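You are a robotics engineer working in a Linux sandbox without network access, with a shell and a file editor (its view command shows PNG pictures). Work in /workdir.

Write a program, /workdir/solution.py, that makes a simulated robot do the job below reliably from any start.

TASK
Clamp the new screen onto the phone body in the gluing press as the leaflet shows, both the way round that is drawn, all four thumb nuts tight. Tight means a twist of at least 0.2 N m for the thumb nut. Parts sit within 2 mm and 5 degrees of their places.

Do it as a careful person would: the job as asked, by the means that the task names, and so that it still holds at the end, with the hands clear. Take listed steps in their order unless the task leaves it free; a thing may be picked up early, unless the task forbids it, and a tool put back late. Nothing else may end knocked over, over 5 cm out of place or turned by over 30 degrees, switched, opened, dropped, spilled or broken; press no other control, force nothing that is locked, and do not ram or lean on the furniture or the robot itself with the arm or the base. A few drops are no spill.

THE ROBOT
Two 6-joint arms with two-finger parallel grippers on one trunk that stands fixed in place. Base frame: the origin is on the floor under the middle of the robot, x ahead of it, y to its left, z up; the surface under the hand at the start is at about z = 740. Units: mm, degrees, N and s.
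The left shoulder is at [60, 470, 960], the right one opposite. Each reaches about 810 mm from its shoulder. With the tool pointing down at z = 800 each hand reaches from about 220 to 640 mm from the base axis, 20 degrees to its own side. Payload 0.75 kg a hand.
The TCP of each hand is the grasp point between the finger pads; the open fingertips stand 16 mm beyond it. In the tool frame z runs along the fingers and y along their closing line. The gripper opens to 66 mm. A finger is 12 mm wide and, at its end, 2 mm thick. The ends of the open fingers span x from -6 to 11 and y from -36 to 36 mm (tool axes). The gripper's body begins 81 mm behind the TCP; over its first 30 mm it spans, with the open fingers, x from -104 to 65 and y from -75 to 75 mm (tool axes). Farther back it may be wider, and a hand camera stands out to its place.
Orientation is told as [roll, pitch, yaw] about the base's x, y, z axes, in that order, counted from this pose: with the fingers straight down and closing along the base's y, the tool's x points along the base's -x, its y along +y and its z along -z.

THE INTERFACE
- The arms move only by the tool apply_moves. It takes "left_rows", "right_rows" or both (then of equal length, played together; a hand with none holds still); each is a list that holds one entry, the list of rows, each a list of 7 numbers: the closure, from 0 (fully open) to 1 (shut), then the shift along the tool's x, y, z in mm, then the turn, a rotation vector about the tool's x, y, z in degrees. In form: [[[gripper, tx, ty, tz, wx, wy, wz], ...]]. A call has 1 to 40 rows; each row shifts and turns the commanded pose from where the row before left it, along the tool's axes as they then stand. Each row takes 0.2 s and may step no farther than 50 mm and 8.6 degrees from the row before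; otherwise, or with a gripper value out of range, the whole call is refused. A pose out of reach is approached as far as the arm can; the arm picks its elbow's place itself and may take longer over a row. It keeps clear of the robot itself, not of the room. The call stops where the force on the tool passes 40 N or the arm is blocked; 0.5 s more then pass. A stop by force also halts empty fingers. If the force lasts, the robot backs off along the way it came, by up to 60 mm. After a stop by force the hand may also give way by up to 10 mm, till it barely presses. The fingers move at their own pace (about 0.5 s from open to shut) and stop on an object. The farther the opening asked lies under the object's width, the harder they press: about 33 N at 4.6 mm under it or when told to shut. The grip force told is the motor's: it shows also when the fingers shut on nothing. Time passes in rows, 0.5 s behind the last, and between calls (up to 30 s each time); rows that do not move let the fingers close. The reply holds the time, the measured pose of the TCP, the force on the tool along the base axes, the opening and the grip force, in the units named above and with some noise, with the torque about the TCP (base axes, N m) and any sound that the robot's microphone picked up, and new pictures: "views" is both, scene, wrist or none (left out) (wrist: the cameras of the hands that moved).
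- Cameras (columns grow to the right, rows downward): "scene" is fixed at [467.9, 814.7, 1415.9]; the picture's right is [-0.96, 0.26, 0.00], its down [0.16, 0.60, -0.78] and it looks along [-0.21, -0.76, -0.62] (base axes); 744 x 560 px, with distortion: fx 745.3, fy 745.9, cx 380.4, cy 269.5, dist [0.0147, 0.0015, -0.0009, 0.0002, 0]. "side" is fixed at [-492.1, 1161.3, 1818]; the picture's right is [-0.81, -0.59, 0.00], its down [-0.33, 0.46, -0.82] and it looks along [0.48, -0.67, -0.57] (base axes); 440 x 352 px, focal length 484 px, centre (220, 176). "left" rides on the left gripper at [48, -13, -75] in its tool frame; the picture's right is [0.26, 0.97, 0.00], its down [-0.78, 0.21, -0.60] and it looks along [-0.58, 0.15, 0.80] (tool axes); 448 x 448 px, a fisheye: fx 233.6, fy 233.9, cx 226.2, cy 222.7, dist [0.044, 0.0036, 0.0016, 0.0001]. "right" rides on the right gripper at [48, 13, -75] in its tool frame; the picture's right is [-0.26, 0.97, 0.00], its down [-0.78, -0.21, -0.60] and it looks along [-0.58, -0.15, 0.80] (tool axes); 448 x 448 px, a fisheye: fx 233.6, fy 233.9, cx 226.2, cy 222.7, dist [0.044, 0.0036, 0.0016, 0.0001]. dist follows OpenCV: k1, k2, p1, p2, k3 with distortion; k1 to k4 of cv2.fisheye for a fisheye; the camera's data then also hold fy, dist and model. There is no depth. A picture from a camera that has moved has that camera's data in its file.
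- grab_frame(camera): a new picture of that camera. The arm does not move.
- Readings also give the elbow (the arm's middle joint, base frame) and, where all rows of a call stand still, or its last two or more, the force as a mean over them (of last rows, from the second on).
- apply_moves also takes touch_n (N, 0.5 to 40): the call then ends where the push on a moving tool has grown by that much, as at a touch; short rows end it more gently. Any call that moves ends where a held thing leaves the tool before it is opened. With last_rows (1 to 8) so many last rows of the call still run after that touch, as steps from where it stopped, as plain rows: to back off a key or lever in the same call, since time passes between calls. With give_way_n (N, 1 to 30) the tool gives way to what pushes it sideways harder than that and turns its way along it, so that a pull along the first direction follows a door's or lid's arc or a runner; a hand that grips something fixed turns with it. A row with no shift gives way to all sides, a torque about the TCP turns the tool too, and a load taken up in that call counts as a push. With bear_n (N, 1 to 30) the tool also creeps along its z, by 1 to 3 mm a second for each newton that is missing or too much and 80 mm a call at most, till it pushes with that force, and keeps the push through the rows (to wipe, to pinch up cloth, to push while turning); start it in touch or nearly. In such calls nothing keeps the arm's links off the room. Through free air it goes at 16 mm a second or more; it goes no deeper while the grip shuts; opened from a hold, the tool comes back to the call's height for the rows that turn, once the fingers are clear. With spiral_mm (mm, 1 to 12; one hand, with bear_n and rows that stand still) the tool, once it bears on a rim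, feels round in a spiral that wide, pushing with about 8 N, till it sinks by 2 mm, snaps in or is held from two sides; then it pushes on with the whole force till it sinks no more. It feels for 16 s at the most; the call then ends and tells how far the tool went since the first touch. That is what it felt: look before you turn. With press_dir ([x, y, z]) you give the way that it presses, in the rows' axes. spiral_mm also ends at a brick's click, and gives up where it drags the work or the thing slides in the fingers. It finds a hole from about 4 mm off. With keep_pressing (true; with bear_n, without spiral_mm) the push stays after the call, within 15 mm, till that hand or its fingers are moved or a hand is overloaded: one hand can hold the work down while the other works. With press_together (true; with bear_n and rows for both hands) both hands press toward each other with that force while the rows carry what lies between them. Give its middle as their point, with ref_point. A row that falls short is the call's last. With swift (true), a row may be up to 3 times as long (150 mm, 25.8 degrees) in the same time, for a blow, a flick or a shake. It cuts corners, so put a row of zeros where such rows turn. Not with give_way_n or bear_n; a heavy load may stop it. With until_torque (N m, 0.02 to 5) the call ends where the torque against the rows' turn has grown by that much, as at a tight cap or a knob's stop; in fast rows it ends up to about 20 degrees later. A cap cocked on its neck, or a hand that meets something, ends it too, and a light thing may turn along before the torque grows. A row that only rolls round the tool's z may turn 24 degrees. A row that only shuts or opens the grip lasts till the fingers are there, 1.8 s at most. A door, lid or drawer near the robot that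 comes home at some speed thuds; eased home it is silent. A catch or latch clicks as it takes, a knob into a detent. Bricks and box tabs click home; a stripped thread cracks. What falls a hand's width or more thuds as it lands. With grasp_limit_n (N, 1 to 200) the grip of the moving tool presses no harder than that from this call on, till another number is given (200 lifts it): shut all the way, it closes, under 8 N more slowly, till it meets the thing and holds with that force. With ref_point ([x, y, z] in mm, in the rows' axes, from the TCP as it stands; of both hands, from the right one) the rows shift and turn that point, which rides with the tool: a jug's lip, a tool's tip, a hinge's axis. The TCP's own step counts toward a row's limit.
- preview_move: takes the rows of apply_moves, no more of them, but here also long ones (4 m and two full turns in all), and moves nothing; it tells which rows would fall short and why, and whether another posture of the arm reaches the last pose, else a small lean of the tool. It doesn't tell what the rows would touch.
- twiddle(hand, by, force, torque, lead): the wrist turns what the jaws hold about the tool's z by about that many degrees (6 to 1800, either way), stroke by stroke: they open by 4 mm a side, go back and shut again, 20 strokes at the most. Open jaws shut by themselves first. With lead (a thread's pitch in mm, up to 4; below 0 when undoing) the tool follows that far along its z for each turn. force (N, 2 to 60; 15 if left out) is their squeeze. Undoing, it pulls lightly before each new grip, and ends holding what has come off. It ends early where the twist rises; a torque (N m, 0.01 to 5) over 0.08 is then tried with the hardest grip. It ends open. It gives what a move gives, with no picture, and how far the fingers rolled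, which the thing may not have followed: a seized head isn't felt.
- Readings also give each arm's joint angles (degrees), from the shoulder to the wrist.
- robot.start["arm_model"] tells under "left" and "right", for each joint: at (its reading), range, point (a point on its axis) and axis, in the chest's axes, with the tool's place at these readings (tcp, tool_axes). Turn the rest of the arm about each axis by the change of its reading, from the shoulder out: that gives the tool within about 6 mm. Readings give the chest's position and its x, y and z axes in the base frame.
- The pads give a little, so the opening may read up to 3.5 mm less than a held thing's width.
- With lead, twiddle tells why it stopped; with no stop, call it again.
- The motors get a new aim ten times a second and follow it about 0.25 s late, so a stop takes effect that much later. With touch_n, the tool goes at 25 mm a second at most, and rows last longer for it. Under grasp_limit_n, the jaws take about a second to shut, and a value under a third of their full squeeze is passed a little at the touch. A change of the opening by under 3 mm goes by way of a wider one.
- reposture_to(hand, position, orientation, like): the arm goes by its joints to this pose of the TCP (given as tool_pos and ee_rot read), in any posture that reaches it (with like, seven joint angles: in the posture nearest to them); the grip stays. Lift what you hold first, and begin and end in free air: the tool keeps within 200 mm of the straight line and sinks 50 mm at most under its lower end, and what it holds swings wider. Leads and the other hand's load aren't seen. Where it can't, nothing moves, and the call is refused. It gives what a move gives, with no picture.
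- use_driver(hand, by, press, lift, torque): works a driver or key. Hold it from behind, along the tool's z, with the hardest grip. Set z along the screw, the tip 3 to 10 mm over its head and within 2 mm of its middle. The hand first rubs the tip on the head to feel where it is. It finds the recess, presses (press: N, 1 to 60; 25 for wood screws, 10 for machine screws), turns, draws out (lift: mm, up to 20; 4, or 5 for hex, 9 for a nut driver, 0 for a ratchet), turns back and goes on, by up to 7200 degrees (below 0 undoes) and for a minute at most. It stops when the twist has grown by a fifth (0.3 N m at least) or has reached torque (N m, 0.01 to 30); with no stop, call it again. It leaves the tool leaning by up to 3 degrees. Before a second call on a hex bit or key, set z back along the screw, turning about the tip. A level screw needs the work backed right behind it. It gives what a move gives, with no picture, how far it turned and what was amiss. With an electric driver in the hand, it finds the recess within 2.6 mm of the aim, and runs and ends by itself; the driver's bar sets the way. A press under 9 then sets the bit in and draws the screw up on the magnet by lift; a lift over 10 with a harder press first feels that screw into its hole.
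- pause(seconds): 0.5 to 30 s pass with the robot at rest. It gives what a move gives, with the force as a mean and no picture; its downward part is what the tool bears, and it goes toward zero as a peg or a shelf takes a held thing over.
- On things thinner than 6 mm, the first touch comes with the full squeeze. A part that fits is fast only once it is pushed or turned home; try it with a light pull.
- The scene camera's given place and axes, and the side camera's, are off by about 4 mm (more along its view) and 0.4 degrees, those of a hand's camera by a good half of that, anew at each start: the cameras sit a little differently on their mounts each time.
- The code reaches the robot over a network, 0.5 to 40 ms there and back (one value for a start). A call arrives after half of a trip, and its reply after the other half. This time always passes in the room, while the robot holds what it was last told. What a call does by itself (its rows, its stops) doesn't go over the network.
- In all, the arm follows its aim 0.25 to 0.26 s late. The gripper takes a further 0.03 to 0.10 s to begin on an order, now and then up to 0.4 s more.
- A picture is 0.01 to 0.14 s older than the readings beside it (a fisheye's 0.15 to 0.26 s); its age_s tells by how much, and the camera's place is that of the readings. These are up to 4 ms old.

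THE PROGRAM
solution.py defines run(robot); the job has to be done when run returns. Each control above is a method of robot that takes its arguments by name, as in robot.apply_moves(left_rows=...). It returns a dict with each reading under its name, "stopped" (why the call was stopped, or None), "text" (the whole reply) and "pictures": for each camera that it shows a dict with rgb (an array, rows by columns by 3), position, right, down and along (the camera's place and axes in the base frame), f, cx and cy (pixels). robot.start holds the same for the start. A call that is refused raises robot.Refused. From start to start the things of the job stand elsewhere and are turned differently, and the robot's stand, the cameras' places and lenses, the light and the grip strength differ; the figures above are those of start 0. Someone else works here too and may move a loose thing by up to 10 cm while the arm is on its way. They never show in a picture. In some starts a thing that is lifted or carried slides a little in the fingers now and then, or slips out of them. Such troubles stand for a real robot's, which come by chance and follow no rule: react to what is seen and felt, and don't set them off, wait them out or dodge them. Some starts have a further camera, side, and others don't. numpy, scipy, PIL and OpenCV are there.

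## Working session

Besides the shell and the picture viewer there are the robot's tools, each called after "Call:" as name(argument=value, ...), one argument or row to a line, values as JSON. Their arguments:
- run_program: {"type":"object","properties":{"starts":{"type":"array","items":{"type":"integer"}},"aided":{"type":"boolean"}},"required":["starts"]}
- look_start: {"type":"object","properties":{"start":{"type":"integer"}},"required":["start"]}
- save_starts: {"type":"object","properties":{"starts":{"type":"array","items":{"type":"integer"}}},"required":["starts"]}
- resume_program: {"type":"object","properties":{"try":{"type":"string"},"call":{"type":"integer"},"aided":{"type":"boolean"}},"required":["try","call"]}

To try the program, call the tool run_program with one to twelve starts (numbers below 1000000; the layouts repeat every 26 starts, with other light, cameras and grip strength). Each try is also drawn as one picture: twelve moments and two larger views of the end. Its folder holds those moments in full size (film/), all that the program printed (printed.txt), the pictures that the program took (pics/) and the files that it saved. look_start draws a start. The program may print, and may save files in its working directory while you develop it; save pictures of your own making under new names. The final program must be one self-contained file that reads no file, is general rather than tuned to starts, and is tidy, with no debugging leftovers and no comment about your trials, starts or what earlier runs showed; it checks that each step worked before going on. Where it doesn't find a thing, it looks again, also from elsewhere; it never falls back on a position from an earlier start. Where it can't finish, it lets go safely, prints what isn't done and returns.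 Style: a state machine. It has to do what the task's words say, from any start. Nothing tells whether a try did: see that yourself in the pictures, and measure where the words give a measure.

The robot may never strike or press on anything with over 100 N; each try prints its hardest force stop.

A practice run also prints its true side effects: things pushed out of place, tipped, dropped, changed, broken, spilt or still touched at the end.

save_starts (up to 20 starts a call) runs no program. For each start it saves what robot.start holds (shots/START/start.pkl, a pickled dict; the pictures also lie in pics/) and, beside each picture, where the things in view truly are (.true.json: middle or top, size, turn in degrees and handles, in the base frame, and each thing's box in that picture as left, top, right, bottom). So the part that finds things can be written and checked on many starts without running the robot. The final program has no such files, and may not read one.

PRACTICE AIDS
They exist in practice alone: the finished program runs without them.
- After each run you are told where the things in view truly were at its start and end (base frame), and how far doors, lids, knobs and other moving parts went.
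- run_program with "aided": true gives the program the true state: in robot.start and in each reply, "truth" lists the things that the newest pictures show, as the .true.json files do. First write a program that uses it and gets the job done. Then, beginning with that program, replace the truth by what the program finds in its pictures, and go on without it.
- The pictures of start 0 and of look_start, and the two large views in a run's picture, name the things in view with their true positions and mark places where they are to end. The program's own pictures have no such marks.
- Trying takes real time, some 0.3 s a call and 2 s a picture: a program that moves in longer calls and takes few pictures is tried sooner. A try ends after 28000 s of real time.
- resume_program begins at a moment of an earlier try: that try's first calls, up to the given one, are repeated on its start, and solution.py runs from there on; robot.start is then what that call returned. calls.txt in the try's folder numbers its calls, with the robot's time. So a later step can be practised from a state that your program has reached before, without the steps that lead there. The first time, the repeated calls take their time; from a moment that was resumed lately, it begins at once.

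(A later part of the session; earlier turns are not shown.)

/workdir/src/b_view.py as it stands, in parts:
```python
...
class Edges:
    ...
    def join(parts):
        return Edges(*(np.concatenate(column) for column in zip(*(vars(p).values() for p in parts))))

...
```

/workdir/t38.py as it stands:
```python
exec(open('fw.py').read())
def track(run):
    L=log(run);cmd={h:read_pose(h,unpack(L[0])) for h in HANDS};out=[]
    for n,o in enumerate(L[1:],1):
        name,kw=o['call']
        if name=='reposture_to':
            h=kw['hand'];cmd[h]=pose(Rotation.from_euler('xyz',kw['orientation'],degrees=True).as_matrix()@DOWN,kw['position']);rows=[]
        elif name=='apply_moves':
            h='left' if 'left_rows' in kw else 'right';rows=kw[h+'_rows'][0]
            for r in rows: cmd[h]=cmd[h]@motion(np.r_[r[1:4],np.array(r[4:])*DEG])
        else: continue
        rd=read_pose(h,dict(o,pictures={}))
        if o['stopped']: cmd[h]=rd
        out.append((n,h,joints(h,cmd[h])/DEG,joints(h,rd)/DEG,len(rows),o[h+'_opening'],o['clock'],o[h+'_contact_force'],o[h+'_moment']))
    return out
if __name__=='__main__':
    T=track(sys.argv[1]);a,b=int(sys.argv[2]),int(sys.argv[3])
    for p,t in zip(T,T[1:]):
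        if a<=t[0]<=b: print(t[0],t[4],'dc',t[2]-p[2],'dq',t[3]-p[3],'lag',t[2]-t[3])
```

```bash
cd /workdir; cat > t40.py <<'E'
exec(open('t38.py').read().split("if __name__")[0])
T=track(sys.argv[1])
f=lambda v:' '.join('%5.2f'%x if abs(x)>.025 else '    .' for x in v)
for p,t in zip(T,T[1:]): print('%3d'%t[0],t[4],'dc',f(t[2]-p[2]),'|dq',f(t[3]-p[3]),'|lag',f(t[2]-t[3]))
E
python t40.py 012_start21
```

```text
  2 6 dc  3.03 33.08 -30.23  0.04 -4.43  3.11 |dq  2.86 33.18 -29.52 -0.03 -4.57  2.87 |lag  0.19 -0.30 -0.90  0.05  0.16  0.38
  3 1 dc     .     .     .     .     .     . |dq     .     .     .  0.07 -0.08 -0.03 |lag  0.20 -0.32 -0.89 -0.03  0.24  0.40
  4 1 dc     .     .     .     .     .     . |dq     .     .     .     .     .     . |lag  0.20 -0.32 -0.89 -0.03  0.24  0.40
  5 1 dc     .     .     .     .     .     . |dq     .     . -0.04     .     .     . |lag  0.19 -0.34 -0.85 -0.03  0.22  0.40
  6 1 dc     .     .     .     .     .     . |dq     .     .     .     .     .     . |lag  0.19 -0.34 -0.85 -0.03  0.22  0.40
  7 1 dc     .     .     .     .     .     . |dq     .     . -0.04     .     .     . |lag  0.19 -0.36 -0.81 -0.03  0.20  0.39
  8 1 dc     .     .     .     .     .     . |dq     .     .     .     .     .     . |lag  0.19 -0.36 -0.81 -0.03  0.20  0.39
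  9 1 dc     .     .     .     .     .  0.15 |dq     .     . -0.04     .     .     . |lag  0.18 -0.38 -0.77 -0.03  0.18  0.53
 10 1 dc     .     .     .     .     .  0.15 |dq     .     .     .  0.15     .  0.46 |lag  0.19 -0.39 -0.78 -0.17  0.20  0.22
 11 1 dc     .     .     .     .     .  0.15 |dq     .     .     .     .     .     . |lag  0.19 -0.39 -0.78 -0.17  0.20  0.37
 12 1 dc     .     .     .     .     .  0.15 |dq     .  0.03 -0.03     .     .     . |lag  0.18 -0.42 -0.74 -0.17  0.19  0.52
 13 1 dc     .     .     .     .     .  0.15 |dq     .     .  0.04 -0.14 -0.03  0.55 |lag  0.17 -0.40 -0.79 -0.03  0.22  0.12
 14 1 dc     .     .     .     .     .  0.15 |dq  0.06     .     .     .     .  0.06 |lag  0.11 -0.41 -0.78 -0.03  0.21  0.21
 15 1 dc     .     .     .     .     .  0.15 |dq     .     .     .     . -0.03     . |lag  0.11 -0.42 -0.79 -0.03  0.24  0.36
 16 1 dc     .     .     .     .     .  0.15 |dq     .  0.07 -0.14  0.08  0.13  0.30 |lag  0.09 -0.49 -0.66 -0.11  0.11  0.21
 17 1 dc     .     .     .     .     .  0.15 |dq     .  0.03 -0.03     .     .     . |lag  0.09 -0.52 -0.62 -0.11  0.10  0.36
 18 1 dc     .     .     .     .     .  0.15 |dq     .     .     .     .     .     . |lag  0.09 -0.52 -0.62 -0.11  0.10  0.51
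 19 1 dc     .     .     .     .     .  0.15 |dq     . -0.08  0.18 -0.07 -0.17  0.61 |lag  0.10 -0.43 -0.80 -0.04  0.27  0.05
 20 1 dc     .     .     .     .     .  0.15 |dq     .     .     .     .     .     . |lag  0.10 -0.43 -0.80 -0.04  0.27  0.20
 21 1 dc     .     .     .     .     .  0.15 |dq     .  0.03 -0.03     .     .     . |lag  0.09 -0.46 -0.77 -0.04  0.26  0.34
 22 1 dc     .     .     .     .     .  0.15 |dq     .     .  0.03 -0.14     .  0.65 |lag  0.08 -0.46 -0.80  0.11  0.28 -0.15
 23 1 dc     .     .     .     .     . -0.15 |dq     .  0.12 -0.22  0.15  0.24 -0.34 |lag  0.08 -0.57 -0.58 -0.05  0.04  0.04
 24 1 dc     .     .     .     .     . -0.15 |dq     .     .     .     .     .     . |lag  0.08 -0.57 -0.58 -0.05  0.04 -0.11
 25 1 dc     .     .     .     .     . -0.15 |dq     .  0.04 -0.08     .  0.04     . |lag  0.08 -0.61 -0.50 -0.05     . -0.26
 26 1 dc     .     .     .     .     . -0.15 |dq     . -0.09  0.17 -0.08 -0.15 -0.08 |lag  0.07 -0.52 -0.67  0.03  0.15 -0.34
 27 1 dc     .     .     .     .     . -0.15 |dq     .  0.03 -0.03     .     .     . |lag  0.08 -0.55 -0.64  0.03  0.14 -0.48
 28 1 dc     .     .     .     .     . -0.15 |dq     .     .     .     .     .     . |lag  0.08 -0.55 -0.64  0.03  0.14 -0.63
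 29 1 dc     .     .     .     .     . -0.15 |dq     .  0.03 -0.06  0.07  0.09 -0.90 |lag  0.06 -0.58 -0.58 -0.04  0.05  0.12
 30 1 dc     .     .     .     .     . -0.15 |dq     .     . -0.04     .     .     . |lag  0.06 -0.60 -0.54 -0.04  0.03 -0.04
 31 1 dc     .     .     .     .     . -0.15 |dq     . -0.03  0.09     . -0.05     . |lag  0.05 -0.57 -0.63 -0.04  0.08 -0.19
 32 1 dc     .     .     .     .     . -0.15 |dq     .     .     .     .     .     . |lag  0.05 -0.57 -0.63 -0.04  0.08 -0.34
 33 1 dc     .     .     .     .     . -0.15 |dq -0.03     .     .     .     . -0.23 |lag  0.08 -0.56 -0.63 -0.04  0.08 -0.26
 34 1 dc     .     .     .     .     . -0.15 |dq     .  0.07 -0.14 -0.07  0.14  0.04 |lag  0.06 -0.64 -0.49  0.03 -0.06 -0.45
 35 1 dc     .     .     .     .     . -0.15 |dq     .     .     .     .     .     . |lag  0.06 -0.64 -0.50  0.03 -0.05 -0.60
 36 1 dc     .     .     .     .     . -0.15 |dq     .     .  0.04  0.14     . -0.83 |lag  0.06 -0.62 -0.54 -0.11     .  0.08
 37 1 dc  0.04     . -0.05     .     .  0.04 |dq     .     .     .     .     .     . |lag  0.09 -0.60 -0.58 -0.11     .  0.11
 38 1 dc  0.04     . -0.05     .     .  0.04 |dq     .     .     .     .     .     . |lag  0.13 -0.58 -0.63 -0.11     .  0.15
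 39 1 dc  0.04     . -0.05     .     .  0.04 |dq     .  0.14 -0.40     .  0.27     . |lag  0.16 -0.69 -0.27 -0.11 -0.22  0.18
 40 1 dc  0.04     . -0.05     .     .  0.04 |dq  0.07     .  0.03 -0.14     .  0.20 |lag  0.12 -0.65 -0.35  0.04 -0.19     .
 41 1 dc  0.04     . -0.05     .     .  0.04 |dq  0.06  0.09 -0.16     .  0.07  0.06 |lag  0.10 -0.72 -0.23  0.04 -0.24     .
 42 1 dc  0.04     . -0.05     .     .  0.04 |dq  0.04     .  0.03     .     .  0.04 |lag  0.10 -0.68 -0.31  0.03 -0.20     .
 43 1 dc  0.04     . -0.05     .     .  0.04 |dq     .     .     .     .     .     . |lag  0.14 -0.66 -0.36  0.03 -0.16  0.03
 44 1 dc  0.04     . -0.05     .     .  0.04 |dq     .     .  0.05     . -0.03     . |lag  0.16 -0.62 -0.45  0.03 -0.11  0.05
 45 1 dc  0.04     . -0.05     .     .  0.04 |dq  0.04  0.04 -0.09     .  0.04  0.04 |lag  0.16 -0.65 -0.41  0.03 -0.13  0.05
 46 1 dc  0.04     . -0.05     .     .  0.04 |dq     .     .     .  0.07 -0.08     . |lag  0.20 -0.61 -0.48 -0.04     .  0.10
 47 1 dc  0.04     . -0.05     .     .  0.04 |dq  0.05  0.08 -0.14 -0.07  0.13  0.07 |lag  0.18 -0.67 -0.39  0.03 -0.13  0.07
 48 1 dc  0.04     . -0.05     .     .  0.04 |dq  0.03 -0.05 -0.12     .  0.03  0.03 |lag  0.19 -0.60 -0.31  0.04 -0.14  0.07
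 49 1 dc  0.04     . -0.05     .     .  0.04 |dq     .     .  0.04     .     .     . |lag  0.21 -0.55 -0.40  0.04 -0.09  0.10
 50 1 dc  0.04     . -0.05     .     .  0.04 |dq     .     .     .     .     .     . |lag  0.25 -0.53 -0.46  0.03 -0.06  0.14
 51 1 dc -0.04     .  0.05     .     . -0.04 |dq     .     .     .     .     .     . |lag  0.20 -0.57 -0.41  0.04 -0.07  0.09
 52 1 dc -0.04     .  0.05     .     . -0.04 |dq     .     .     .     .     .     . |lag  0.16 -0.59 -0.36  0.04 -0.09  0.05
 53 1 dc -0.04     .  0.05     .     . -0.04 |dq     .     .     .     .     .     . |lag  0.13 -0.62 -0.32  0.04 -0.10     .
 54 1 dc -0.04     .  0.05     .     . -0.04 |dq     .     . -0.04     .     .     . |lag  0.09 -0.67 -0.24  0.04 -0.14 -0.03
 55 1 dc -0.04     .  0.05     .     . -0.04 |dq     .     .     .     .     .     . |lag  0.05 -0.70 -0.19  0.04 -0.15 -0.06
 56 1 dc -0.04     .  0.05     .     . -0.04 |dq     .  0.04 -0.06 -0.07  0.09  0.04 |lag     . -0.76 -0.09  0.11 -0.27 -0.14
 57 1 dc -0.04     .  0.05     .     . -0.04 |dq     .     .     .     . -0.03     . |lag -0.06 -0.80 -0.05  0.11 -0.26 -0.19
 58 1 dc -0.04     .  0.05     .     . -0.04 |dq -0.03  0.06 -0.08  0.07  0.09 -0.05 |lag -0.06 -0.89  0.07  0.03 -0.37 -0.17
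 59 1 dc -0.04     .  0.05     .     . -0.04 |dq     .     .     .     .     .     . |lag -0.10 -0.92  0.11  0.03 -0.38 -0.21
 60 1 dc -0.04     .  0.05     .     . -0.04 |dq     . -0.03  0.09     . -0.05     . |lag -0.13 -0.91  0.07  0.03 -0.35 -0.24
 61 1 dc -0.04     .  0.05     .     . -0.04 |dq     .     .     .     .     .     . |lag -0.17 -0.94  0.11  0.03 -0.36 -0.28
 62 1 dc -0.04     .  0.05     .     . -0.04 |dq     . -0.05  0.13     . -0.09     . |lag -0.20 -0.91     .  0.04 -0.30 -0.31
 63 1 dc -0.04     .  0.05     .     . -0.04 |dq     .  0.07  0.19     .     . -0.10 |lag -0.23 -1.01 -0.13  0.03 -0.34 -0.24
 64 1 dc -0.04     .  0.05     .     . -0.04 |dq     .     .     .     .     .     . |lag -0.27 -1.04 -0.09  0.03 -0.34 -0.28
 65 2 dc  0.04     . -0.05     .     .  0.04 |dq -0.17 -0.08  0.47  0.21 -0.46 -0.11 |lag -0.07 -0.94 -0.60 -0.19  0.14 -0.13
 66 2 dc  0.04     . -0.05     .     .  0.04 |dq     . -0.04  0.25     . -0.21  0.32 |lag -0.05 -0.87 -0.89 -0.19  0.38 -0.41
 67 2 dc  0.04     . -0.05     .     .  0.04 |dq     .  0.03 -0.08     .  0.05     . |lag     . -0.88 -0.86 -0.19  0.35 -0.38
 68 2 dc  0.04     . -0.05     .     .  0.04 |dq     .     .     .     .     . -0.20 |lag     . -0.86 -0.90 -0.19  0.37 -0.14
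 69 2 dc  0.04     . -0.05     .     .  0.04 |dq     .     .     .     .     .  0.10 |lag  0.05 -0.84 -0.95 -0.19  0.39 -0.20
 70 2 dc  0.04     . -0.05     .     .  0.04 |dq     .     .     .     .     .     . |lag  0.09 -0.81 -0.99 -0.19  0.40 -0.17
 71 2 dc  0.04     . -0.05     .     .  0.04 |dq     . -0.05  0.09 -0.07 -0.11  0.23 |lag  0.11 -0.73 -1.13 -0.12  0.54 -0.37
 72 2 dc  0.04     . -0.05     .     .  0.04 |dq     .  0.05 -0.13     .  0.08     . |lag  0.14 -0.76 -1.04 -0.12  0.48 -0.34
 73 2 dc  0.04     . -0.05     .     .  0.04 |dq     .  0.03 -0.08     .  0.05  0.10 |lag  0.17 -0.77 -1.01 -0.12  0.45 -0.40
 74 2 dc  0.04     . -0.05     .     .  0.04 |dq  0.07     .     .     .     . -0.13 |lag  0.14 -0.74 -1.03 -0.12  0.45 -0.24
 75 2 dc  0.04     . -0.05     .     .  0.04 |dq     .     .     .     .     .  0.10 |lag  0.17 -0.72 -1.08 -0.12  0.48 -0.30
 76 2 dc  0.04     . -0.05     .     .  0.04 |dq  0.12     .     . -0.07 -0.05  0.23 |lag  0.09 -0.69 -1.12 -0.05  0.55 -0.50
 77 2 dc     .     .     .     .     .     . |dq     .     . -0.37 -0.08  0.28     . |lag  0.09 -0.70 -0.75  0.03  0.27 -0.52
 78 2 dc     .     .     .     .     .     . |dq     .     . -0.60     .  0.59     . |lag  0.10 -0.71 -0.16  0.03 -0.32 -0.51
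 79 2 dc     .     .     .     .     .     . |dq     .  0.07 -0.14 -0.07  0.14     . |lag  0.09 -0.78     .  0.09 -0.47 -0.54
 80 2 dc     .     .     .     .     .     . |dq     .  0.03 -0.03  0.14     . -0.41 |lag  0.07 -0.81     . -0.05 -0.47 -0.12
 81 2 dc     .     .     .     .     .     . |dq     . -0.07  0.15 -0.07 -0.15     . |lag  0.07 -0.74 -0.13  0.03 -0.32 -0.14
 82 2 dc     .     .     .     .     .     . |dq     .  0.07 -0.14  0.07  0.14     . |lag  0.07 -0.82     . -0.05 -0.45 -0.12
 83 3 dc     .     .     .     .     .     . |dq     .     .     .     .     .     . |lag  0.07 -0.82     . -0.05 -0.44 -0.12
 84 3 dc     .     .     .     .     .     . |dq     .     .  0.05     . -0.03     . |lag  0.06 -0.81 -0.04 -0.05 -0.41 -0.13
 85 3 dc     .     .     .     .     .     . |dq     .  0.03 -0.04     .     .     . |lag  0.06 -0.84     . -0.05 -0.41 -0.14
 86 3 dc     .     .     .     .     .     . |dq     .     .     .     .     .     . |lag  0.06 -0.84     . -0.05 -0.41 -0.14
 87 3 dc     .     .     .     .     .     . |dq -0.03     .     .     . -0.03 -0.03 |lag  0.09 -0.85     . -0.05 -0.38 -0.11
 88 3 dc     .     .     .     .     .     . |dq     .  0.06 -0.09  0.07  0.10 -0.03 |lag  0.10 -0.90  0.07 -0.12 -0.49 -0.07
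 89 0 dc -0.04     .  0.05     .     . -0.04 |dq     .     .     .     .     . -0.10 |lag  0.07 -0.93  0.11 -0.12 -0.51     .
 90 0 dc -0.04     .  0.05     .     . -0.04 |dq     .     . -0.04     .     .     . |lag  0.03 -0.97  0.20 -0.12 -0.55 -0.05
 91 0 dc -0.04     .  0.05     .     . -0.04 |dq     .     .  0.05     . -0.03     . |lag     . -0.98  0.20 -0.12 -0.54 -0.08
 92 0 dc -0.04     .  0.05     .     . -0.04 |dq     .     .  0.05     . -0.03 -0.09 |lag -0.05 -0.99  0.20 -0.12 -0.53     .
 93 0 dc -0.04     .  0.05     .     . -0.04 |dq     .     .  0.05     . -0.03     . |lag -0.08 -1.00  0.20 -0.12 -0.52 -0.05
 94 0 dc -0.04     .  0.05     .     . -0.04 |dq     .  0.08 -0.14 -0.07  0.13  0.04 |lag -0.13 -1.11  0.39 -0.05 -0.67 -0.13
 95 0 dc -0.04     .  0.05     .     . -0.04 |dq -0.04     .     .     .     . -0.14 |lag -0.13 -1.13  0.42 -0.04 -0.69     .
 96 0 dc -0.04     .  0.05     .     . -0.04 |dq     .     .     .     .     .     . |lag -0.15 -1.16  0.46 -0.04 -0.70 -0.04
 97 0 dc -0.04     .  0.05     .     . -0.04 |dq     .     .     .     .     .  0.10 |lag -0.18 -1.19  0.50 -0.04 -0.71 -0.18
 98 0 dc -0.04     .  0.05     .     . -0.04 |dq -0.07  0.03 -0.04  0.07  0.08 -0.18 |lag -0.15 -1.24  0.59 -0.12 -0.81 -0.03
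 99 0 dc -0.04     .  0.05     .     . -0.04 |dq     . -0.07  0.94     . -0.87     . |lag -0.20 -1.20 -0.31 -0.12  0.04 -0.07
100 0 dc -0.04     .  0.05     .     . -0.04 |dq     .     .  0.05     . -0.03     . |lag -0.23 -1.21 -0.31 -0.12  0.05 -0.10
101 0 dc     .     .     .     .     .  0.15 |dq     .     .     .     .     .     . |lag -0.23 -1.21 -0.31 -0.12  0.05  0.05
102 0 dc     .     .     .     .     .  0.15 |dq     .     .  0.05     . -0.03  0.29 |lag -0.22 -1.19 -0.36 -0.12  0.08 -0.09
103 0 dc     .     .     .     .     .  0.15 |dq     .     .  0.04     .     .     . |lag -0.21 -1.17 -0.40 -0.12  0.10  0.06
104 0 dc     .     .     .     .     .  0.15 |dq     .     .     .     .     .     . |lag -0.21 -1.17 -0.40 -0.12  0.10  0.21
105 0 dc     .     .     .     .     .  0.15 |dq     .  0.05 -0.10 -0.07  0.12  0.23 |lag -0.23 -1.22 -0.30 -0.05     .  0.13
106 0 dc     .     .     .     .     .  0.15 |dq     .     .     .     .     .     . |lag -0.23 -1.22 -0.30 -0.05     .  0.28
107 0 dc     .     .     .     .     .  0.15 |dq     .     .  0.04     .     .  0.29 |lag -0.22 -1.20 -0.34 -0.06     .  0.14
108 0 dc     .     .     .     .     .  0.15 |dq     .     .     .     .     .  0.20 |lag -0.22 -1.21 -0.35 -0.06     .  0.09
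109 0 dc     .     .     .     .     .  0.15 |dq -0.03 -0.04  0.08     . -0.04 -0.03 |lag -0.19 -1.17 -0.43 -0.06  0.06  0.27
110 0 dc     .     .     .     .     .  0.15 |dq     .     .  0.04     .     .  0.19 |lag -0.18 -1.14 -0.47 -0.06  0.08  0.23
111 0 dc     .     .     .     .     .  0.15 |dq     .     .     .     .     .  0.30 |lag -0.18 -1.14 -0.47 -0.07  0.08  0.08
112 0 dc     .     .     .     .     .  0.15 |dq     .     .  0.04     .     .     . |lag -0.17 -1.12 -0.51 -0.07  0.10  0.24
```

```bash
cd /workdir && ls && cat build.sh && wc -l src/*.py && cat src/a_geometry.py src/b_view.py
```

```text
build.sh
cam.py
dev.py
exp.py
exp_nut.py
fit5.pkl
fit6.pkl
fw.py
lib
mkres.py
mont.py
pics
replay.py
res.py
runs
shots
show.py
solution.py
src
start0
t1.py
t10.py
t11.py
t12.py
t13.py
t14.py
t15.py
t16.py
t17.py
t18.py
t19.py
t2.py
t20.py
t21.py
t22.py
t23.py
t24.py
t25.py
t26.py
t27.py
t28.py
t29.py
t3.py
t30.py
t31.py
t32.py
t33.py
t34.py
t35.py
t36.py
t37.py
t38.py
t39.py
t4.py
t40.py
t5.py
t6.py
t7.py
t8.py
t9.py
v
w17.pkl
z.py
#!/bin/bash
# build.sh [experiment files]: dev build; build.sh final: strips dev lines
cd /workdir
if [ "$1" = final ]; then cat src/[a-z]_*.py | grep -v '# DEV' > solution.py
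else (cat src/[a-z]_*.py; echo; echo "_ALL_STEPS = STEPS"; [ -n "$1" ] && cat "$@"; cat dev.py) > solution.py; fi
python -m pyflakes solution.py 2>/dev/null; python -c "import ast;ast.parse(open('solution.py').read())"
  198 src/a_geometry.py
  197 src/b_view.py
   77 src/c_shapes.py
   94 src/d_world.py
  114 src/e_kinds.py
  207 src/f_find.py
  148 src/g_arm.py
  102 src/h_plan.py
  325 src/i_job.py
 1462 total
"""Clamp the new screen onto the phone body in the gluing press.

Units are mm and radians.  A pose is a 4x4 matrix; a small motion is a
6-vector (shift, turn) in the frame that it moves.
"""
import copy
import functools
import itertools
from dataclasses import dataclass

import cv2
import numpy as np
from scipy.optimize import linear_sum_assignment
from scipy.spatial import ConvexHull
from scipy.spatial.transform import Rotation

cv2.setNumThreads(1)

DEG = np.pi / 180
TABLE = 740.0
UP = np.array([0.0, 0.0, 1.0])


class Trouble(Exception):
    """A step did not work; it may be tried again."""


# ---------------------------------------------------------------- rigid motions

def rx(a):
    c, s = np.cos(a), np.sin(a)
    return np.array([[1, 0, 0], [0, c, -s], [0, s, c]])


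def ry(a):
    c, s = np.cos(a), np.sin(a)
    return np.array([[c, 0, s], [0, 1, 0], [-s, 0, c]])


def rz(a):
    c, s = np.cos(a), np.sin(a)
    return np.array([[c, -s, 0], [s, c, 0], [0, 0, 1]])


def unit(v):
    v = np.asarray(v, float)
    return v / (np.linalg.norm(v, axis=-1, keepdims=True) + 1e-12)


def pose(R=None, p=(0, 0, 0)):
    T = np.eye(4)
    if R is not None:
        T[:3, :3] = R
    T[:3, 3] = p
    return T


def shifted(T, d):
    """The pose moved by d along the world's axes."""
    return pose(T[:3, :3], T[:3, 3] + d)


def inv(T):
    return pose(T[:3, :3].T, -T[:3, :3].T @ T[:3, 3])


def carry(T, points):
    return np.asarray(points, float) @ T[:3, :3].T + T[:3, 3]


def turn(v):
    return cv2.Rodrigues(np.array(v, float))[0]


def turn_vector(R):
    return Rotation.from_matrix(R).as_rotvec()


def turn_onto(a, b):
    """The shortest turn that takes the direction a to b."""
    axis = np.cross(a, b)
    return turn(unit(axis) * np.arctan2(np.linalg.norm(axis), np.dot(a, b)))


def motion(x):
    return pose(turn(x[3:]), x[:3])


def motion_of(T):
    return np.r_[T[:3, 3], turn_vector(T[:3, :3])]


def adjoint(T):
    R = T[:3, :3]
    A = np.zeros((6, 6))
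    A[:3, :3] = A[3:, 3:] = R
    A[:3, 3:] = np.cross(T[:3, 3], R.T).T
    return A


def yaw_of(T):
    return np.arctan2(T[1, 0], T[0, 0])


def lean_of(T):
    """The angle between a pose's z axis and the vertical line."""
    return np.arccos(np.minimum(1.0, np.abs(T[..., 2, 2])))


def wrap(a, period=2 * np.pi):
    return (a + period / 2) % period - period / 2


def spread(*sigmas):
    """A covariance from three deviations in mm and three in degrees."""
    return np.diag(np.array(sigmas, float) * [1, 1, 1, DEG, DEG, DEG]) ** 2


def apart(a, b):
    """The horizontal distance between two poses."""
    return np.hypot(*(a[:2, 3] - b[:2, 3]))


# ---------------------------------------------------------------- the robot's build

HANDS = ("left", "right")
SHOULDER = {"left": np.array([60.0, 470.0, 960.0]), "right": np.array([60.0, -470.0, 960.0])}
UPPER_ARM, FOREARM, HAND = np.array([59.55, 0.0, 300.0]), 300.0, 199.75
DOWN = np.diag([-1.0, 1.0, -1.0])
WIDE = 66.0
REACH = 598.0
TIP = np.array([2.5, 0.0, 16.4])


def forward(side, q):
    """The tool's pose at these joint angles, and its Jacobian in the tool's frame."""
    R1 = rz(q[0])
    R2 = R1 @ ry(q[1])
    R3 = R2 @ ry(q[2])
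    R4 = R3 @ rz(q[3])
    R5 = R4 @ ry(q[4])
    R6 = R5 @ rz(q[5])
    shoulder = SHOULDER[side]
    elbow = shoulder + R2 @ UPPER_ARM
    wrist = elbow + R3[:, 2] * FOREARM
    tcp = wrist + R6[:, 2] * HAND
    axes = np.array([UP, R1[:, 1], R1[:, 1], R3[:, 2], R4[:, 1], R5[:, 2]])
    levers = tcp - np.array([shoulder, shoulder, elbow, wrist, wrist, wrist])
    return pose(R6, tcp), np.vstack([(np.cross(axes, levers) @ R6).T, (axes @ R6).T])


def stretch(side, T):
    """How far the wrist is from the shoulder at this tool pose (or these poses)."""
    return np.linalg.norm(T[..., :3, 3] - T[..., :3, 2] * HAND - SHOULDER[side], axis=-1)


def joints(side, T):
    """The elbow-up joint angles for a tool pose (or for several)."""
    x, y, z = np.moveaxis(T[..., :3, 3] - T[..., :3, 2] * HAND - SHOULDER[side], -1, 0)
    upper, crank = np.linalg.norm(UPPER_ARM), np.arctan2(UPPER_ARM[0], UPPER_ARM[2])
    bend = np.arccos(np.clip((x * x + y * y + z * z - upper ** 2 - FOREARM ** 2) / (2 * upper * FOREARM), -1, 1))
    swing = np.arctan2(y, x)
    shoulder = (np.arctan2(np.hypot(x, y), z) - crank
                - np.arctan2(FOREARM * np.sin(bend), upper + FOREARM * np.cos(bend)))
    pitch = shoulder + bend + crank
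    along = np.stack([np.cos(swing) * np.sin(pitch), np.sin(swing) * np.sin(pitch), np.cos(pitch)], -1)
    across = np.stack([-np.sin(swing), np.cos(swing), 0 * swing], -1)
    M = np.stack([np.cross(across, along), across, along], -2) @ T[..., :3, :3]
    return np.stack([swing, shoulder, bend + crank, np.arctan2(M[..., 1, 2], M[..., 0, 2]),
                     np.arccos(np.clip(M[..., 2, 2], -1, 1)), np.arctan2(M[..., 2, 1], -M[..., 2, 0])], -1)


def within_reach(side, T, reach=REACH):
    """The pose, drawn level toward the shoulder as far as the arm needs."""
    w = T[:3, 3] - T[:3, 2] * HAND - SHOULDER[side]
    over = np.hypot(*w[:2]) - np.sqrt(reach ** 2 - w[2] ** 2)
    return shifted(T, -max(over, 0.0) * unit(w * (1, 1, 0)))


def hand_at(x, y, z, lean=0.0):
    """A tool pose with the fingers down, tipped forward by lean degrees."""
    return pose(ry(-lean * DEG) @ DOWN, (x, y, z))


def nominal_mount(side):
    """The hand camera's pose in the tool's frame, as built."""
    s = 1 if side == "right" else -1
    return pose(rz((90 + s * 14.83) * DEG) @ rx(-36.6 * DEG), (47.65, s * 12.65, -75.0))


def read_pose(side, reply):
    """The tool's pose by the motors; a picture's axes tell its turn more finely."""
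    R = Rotation.from_euler("xyz", reply[side + "_ee_rot"], degrees=True).as_matrix() @ DOWN
    picture = reply["pictures"].get(side)
    if picture is not None:
        axes = np.array([picture["right"], picture["down"], picture["along"]]).T
        R = Rotation.from_matrix(axes @ nominal_mount(side)[:3, :3].T).as_matrix()
    return pose(R, reply[side + "_tool_pos"])


# ---------------------------------------------------------------- pictures

def ring(radius, z, n=24, centre=(0, 0)):
    a = (np.arange(n) + 0.5) * 2 * np.pi / n
    return np.c_[centre[0] + radius * np.cos(a), centre[1] + radius * np.sin(a), np.full(n, float(z))]


# One finger as convex pieces in the tool's frame, y counted from its gripping face.
FINGER_PIECES = (
    np.array([(-2, 0, 16.3), (7, 0, 16.8), (7.5, 2.4, 16.8), (-2, 2.2, 16.3), (9.2, 4.7, 12), (15.7, 18.1, -20),
              (17, 22, -36), (17, 5, -36), (-27, 6.6, -55), (-27, 26, -55)]),
    np.array([(x, y, z) for x, z, _ in ring(10, 0, 10, (17.5, -45)) for y in (4.5, 28)]),
    np.array([(x, y, z) for x, z in ((-24, -54), (20, -50), (20, -74), (-24, -74)) for y in (5.5, 27)]),
)


def fingers(opening):
    return [(piece + (0, opening / 2, 0)) * (1, s, 1) for piece in FINGER_PIECES for s in (1, -1)]


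def grown(image, by):
    """An image with its high values spread by so many pixels, or its low ones if by is negative."""
    disc = cv2.getStructuringElement(cv2.MORPH_ELLIPSE, (2 * abs(by) + 1,) * 2)
    return (cv2.dilate if by > 0 else cv2.erode)(image, disc)


def lattice(reach, gap, heights=(0,)):
    steps = np.arange(-(reach // gap), reach // gap + 1) * gap
    return np.array(list(itertools.product(steps, steps, heights)))


@functools.lru_cache(4)
def fisheye_rays(shape, fx, fy, cx, cy, d):
    """The direction that each pixel looks in."""
    x, y = np.meshgrid((np.arange(shape[1]) - cx) / fx, (np.arange(shape[0]) - cy) / fy)
    t = r = np.hypot(x, y) + 1e-9
    for _ in range(6):
        s = t * t
        t = r / (1 + s * (d[0] + s * (d[1] + s * (d[2] + s * d[3]))))
    return np.dstack([x / r * np.sin(t), y / r * np.sin(t), np.cos(t)])


def colours(rgb):
    """Lightness, green against red and green against blue; shadows leave the last two alone."""
    r, g, b = cv2.split(rgb)
    return cv2.merge([(r + 2 * g + b - 24) / 10.2, 100 * np.log(g / r), 100 * np.log(g / b)])


@dataclass
class Edges:
    """Points on a thing's edges, the way to the outside there, and the step in colour that way."""
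    point: np.ndarray
    along: np.ndarray
    outward: np.ndarray
    step: np.ndarray

    @staticmethod
    def of(point, along, outward, step):
        return Edges(*(np.broadcast_to(np.asarray(v, float), (len(point), 3)) for v in (point, along, outward, step)))

    @staticmethod
    def join(parts):
        return Edges(*(np.concatenate(column) for column in zip(*(vars(p).values() for p in parts))))

    def __getitem__(self, keep):
        return Edges(*(v[keep] for v in vars(self).values()))


@dataclass
class Fit:
    """A thing's pose in a camera's frame, how well it is known, and how well the edges agree."""
    X: np.ndarray
    info: np.ndarray
    share: float
    count: int


class View:
    """One picture of a hand's fisheye camera."""

    def __init__(self, side, reply):
        self.side = side
        self.lens = reply["pictures"][side]
        self.read = read_pose(side, reply)
        self.opening = reply[side + "_opening"]
        self.rgb = cv2.GaussianBlur(self.lens["rgb"].astype(np.float32), (0, 0), 0.6) + 6
        self.colour = colours(self.rgb)
        self.free = np.zeros(self.colour.shape[:2], np.uint8)
        cv2.circle(self.free, (int(self.lens["cx"]), int(self.lens["cy"])), 256, 1, -1)
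        self.free[:2] = self.free[:, :2] = self.free[:, -2:] = self.free[405:] = 0
        self.slopes = [cv2.GaussianBlur(cv2.Sobel(self.colour, cv2.CV_32F, *d) / 8, (0, 0), 1.2) for d in ((1, 0), (0, 1))]

    def project(self, q):
        c, d = self.lens, self.lens["dist"]
        r = np.hypot(q[..., 0], q[..., 1]) + 1e-9
        t = np.arctan2(r, q[..., 2])
        s = t * t
        k = t * (1 + s * (d[0] + s * (d[1] + s * (d[2] + s * d[3])))) / r
        return np.stack([c["f"] * q[..., 0] * k + c["cx"], c["fy"] * q[..., 1] * k + c["cy"]], -1)

    def rays(self):
        c = self.lens
        return fisheye_rays(self.free.shape, c["f"], c["fy"], c["cx"], c["cy"], tuple(c["dist"]))

    @staticmethod
    def sample(image, uv, mode=cv2.INTER_LINEAR):
        shape = uv.shape[:-1]
        grid = uv.reshape(-1, shape[-1], 2).astype(np.float32)
        return cv2.remap(image, grid, None, mode).reshape(shape + image.shape[2:])

    def outline(self, X, pieces):
        """The pixels that these convex pieces cover."""
        mask = np.zeros_like(self.free)
        for piece in pieces:
            q = carry(X, piece)
            q = np.vstack([q] + [(w * q[:, None] + (1 - w) * q).reshape(-1, 3) for w in (0.25, 0.5)][:2 * (len(q) < 30)])
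            q = q[q[:, 2] > 0.25 * np.linalg.norm(q, axis=1)]
            if len(q) > 2:
                hull = cv2.convexHull(np.round(self.project(q) * 16).astype(np.int32))
                cv2.fillConvexPoly(mask, hull, 1, shift=4)
        return mask

    def without(self, X, pieces, margin=2):
        """This view with what the pieces cover left out."""
        view = copy.copy(self)
        view.free = self.free & (1 - grown(self.outline(X, pieces), margin))
        return view

    def normals(self, X, edges):
        """Where the edges' points fall in the picture, and the way to the outside there."""
        q, R = carry(X, edges.point), X[:3, :3]
        uv = self.project(q)
        t = unit(self.project(q + 0.05 * edges.along @ R.T) - uv)
        n = np.c_[-t[:, 1], t[:, 0]]
        out = self.project(q + 0.05 * edges.outward @ R.T) - uv
        return uv, n * np.where((out * n).sum(1) < 0, -1, 1)[:, None]

    def find_edges(self, uv, n, edges, reach):
        """The likeliest step in colour within reach of each point, across its edge."""
        k = np.arange(-reach - 1.5, reach + 1.51, 0.5)
        t = np.c_[n[:, 1], -n[:, 0]]
        grid = (uv[:, None, None] + n[:, None, None] * k[:, None]
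                + t[:, None, None] * np.array([-1.0, 0.0, 1.0])[:, None, None])
        rgb = self.sample(self.rgb, grid, cv2.INTER_CUBIC).mean(1)
        tint = 100 * rgb / np.maximum(rgb.mean(1, keepdims=True), 6)
        colour = np.dstack([rgb @ (1, 2, 1) / 10.2, tint @ (-1, 1, 0), tint @ (0, 1, -1)])
        free = self.sample(self.free, grid[:, 1], cv2.INTER_NEAREST) > 0
        power = ((colour[:, 4:] - colour[:, :-4]) / 2 * edges.step[:, None]).sum(2)
        before, here, after, k = power[:, :-2], power[:, 1:-1], power[:, 2:], k[3:-3]
        peak = (here >= after) & (here > before) & (here > 1) & free[:, 4:-2] & free[:, 2:-4]
        merit = peak * np.sqrt(np.abs(here)) * np.exp(-0.5 * (k / (0.8 * reach)) ** 2)
        best = np.arange(len(uv)), merit.argmax(1)
        curve = np.minimum(before[best] - 2 * here[best] + after[best], -1e-6)
        offset = k[best[1]] + 0.25 * (before[best] - after[best]) / curve
        return uv + n * offset[:, None], merit[best] > 0

    def search(self, model, starts, shifts):
        """Of these poses, each moved by these shifts in its own frame, the one whose edges show best."""
        best = -np.inf, starts[0]
        for X in starts:
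            edges = model(inv(X)[:3, 3])
            edges = edges[::max(1, len(edges.point) // 80)]
            n = self.normals(X, edges)[1]
            uv = self.project(carry(X, edges.point + shifts[:, None]))
            step = (self.sample(self.slopes[0], uv) * n[:, :1] + self.sample(self.slopes[1], uv) * n[:, 1:]) * edges.step
            score = np.where(self.sample(self.free, uv, cv2.INTER_NEAREST), np.clip(step.sum(2), -0.5, 2), 0.4).mean(1)
            if score.max() > best[0]:
                best = score.max(), X @ pose(p=shifts[score.argmax()])
        return best[1]

    def fit(self, model, X0, cov, start=None, reaches=(6, 4, 3, 2, 2)):
        """Move a thing from start till its edges lie on the picture's, held back by the belief X0, cov."""
        X = X0 if start is None else start
        prior = np.linalg.inv(cov)
        for reach in reaches:
            edges = model(inv(X)[:3, 3])
            if len(edges.point):
                edges = edges[self.sample(self.free, self.project(carry(X, edges.point)), cv2.INTER_NEAREST) > 0]
            if len(edges.point) < 8:
                return Fit(X0, np.zeros((6, 6)), 0.0, 0)
            uv, n = self.normals(X, edges)
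            target, found = self.find_edges(uv, n, edges, reach)
            for width in (0.5, 0.3, 0.25):
                q = carry(X, edges.point)
                uv = self.project(q)
                slope = np.stack([((self.project(q + 0.01 * X[:3, j]) - uv) * n).sum(1) * 100 for j in range(3)], 1)
                J = np.c_[slope, np.cross(edges.point, slope)]
                miss = ((target - uv) * n).sum(1)
                weight = found / (1 + (miss / (reach * width)) ** 2) ** 2
                info = (J.T * weight) @ J
                X = X @ motion(np.linalg.solve(info + prior, J.T @ (weight * miss) - prior @ motion_of(inv(X0) @ X)))
        agree = found & (np.abs(miss) < 0.8)
        fit = Fit(X, info, agree.mean(), int(agree.sum()))
        self.debug = fit.debug = (uv, agree, miss, edges, n, target, found)  # DEV
        return fit
```

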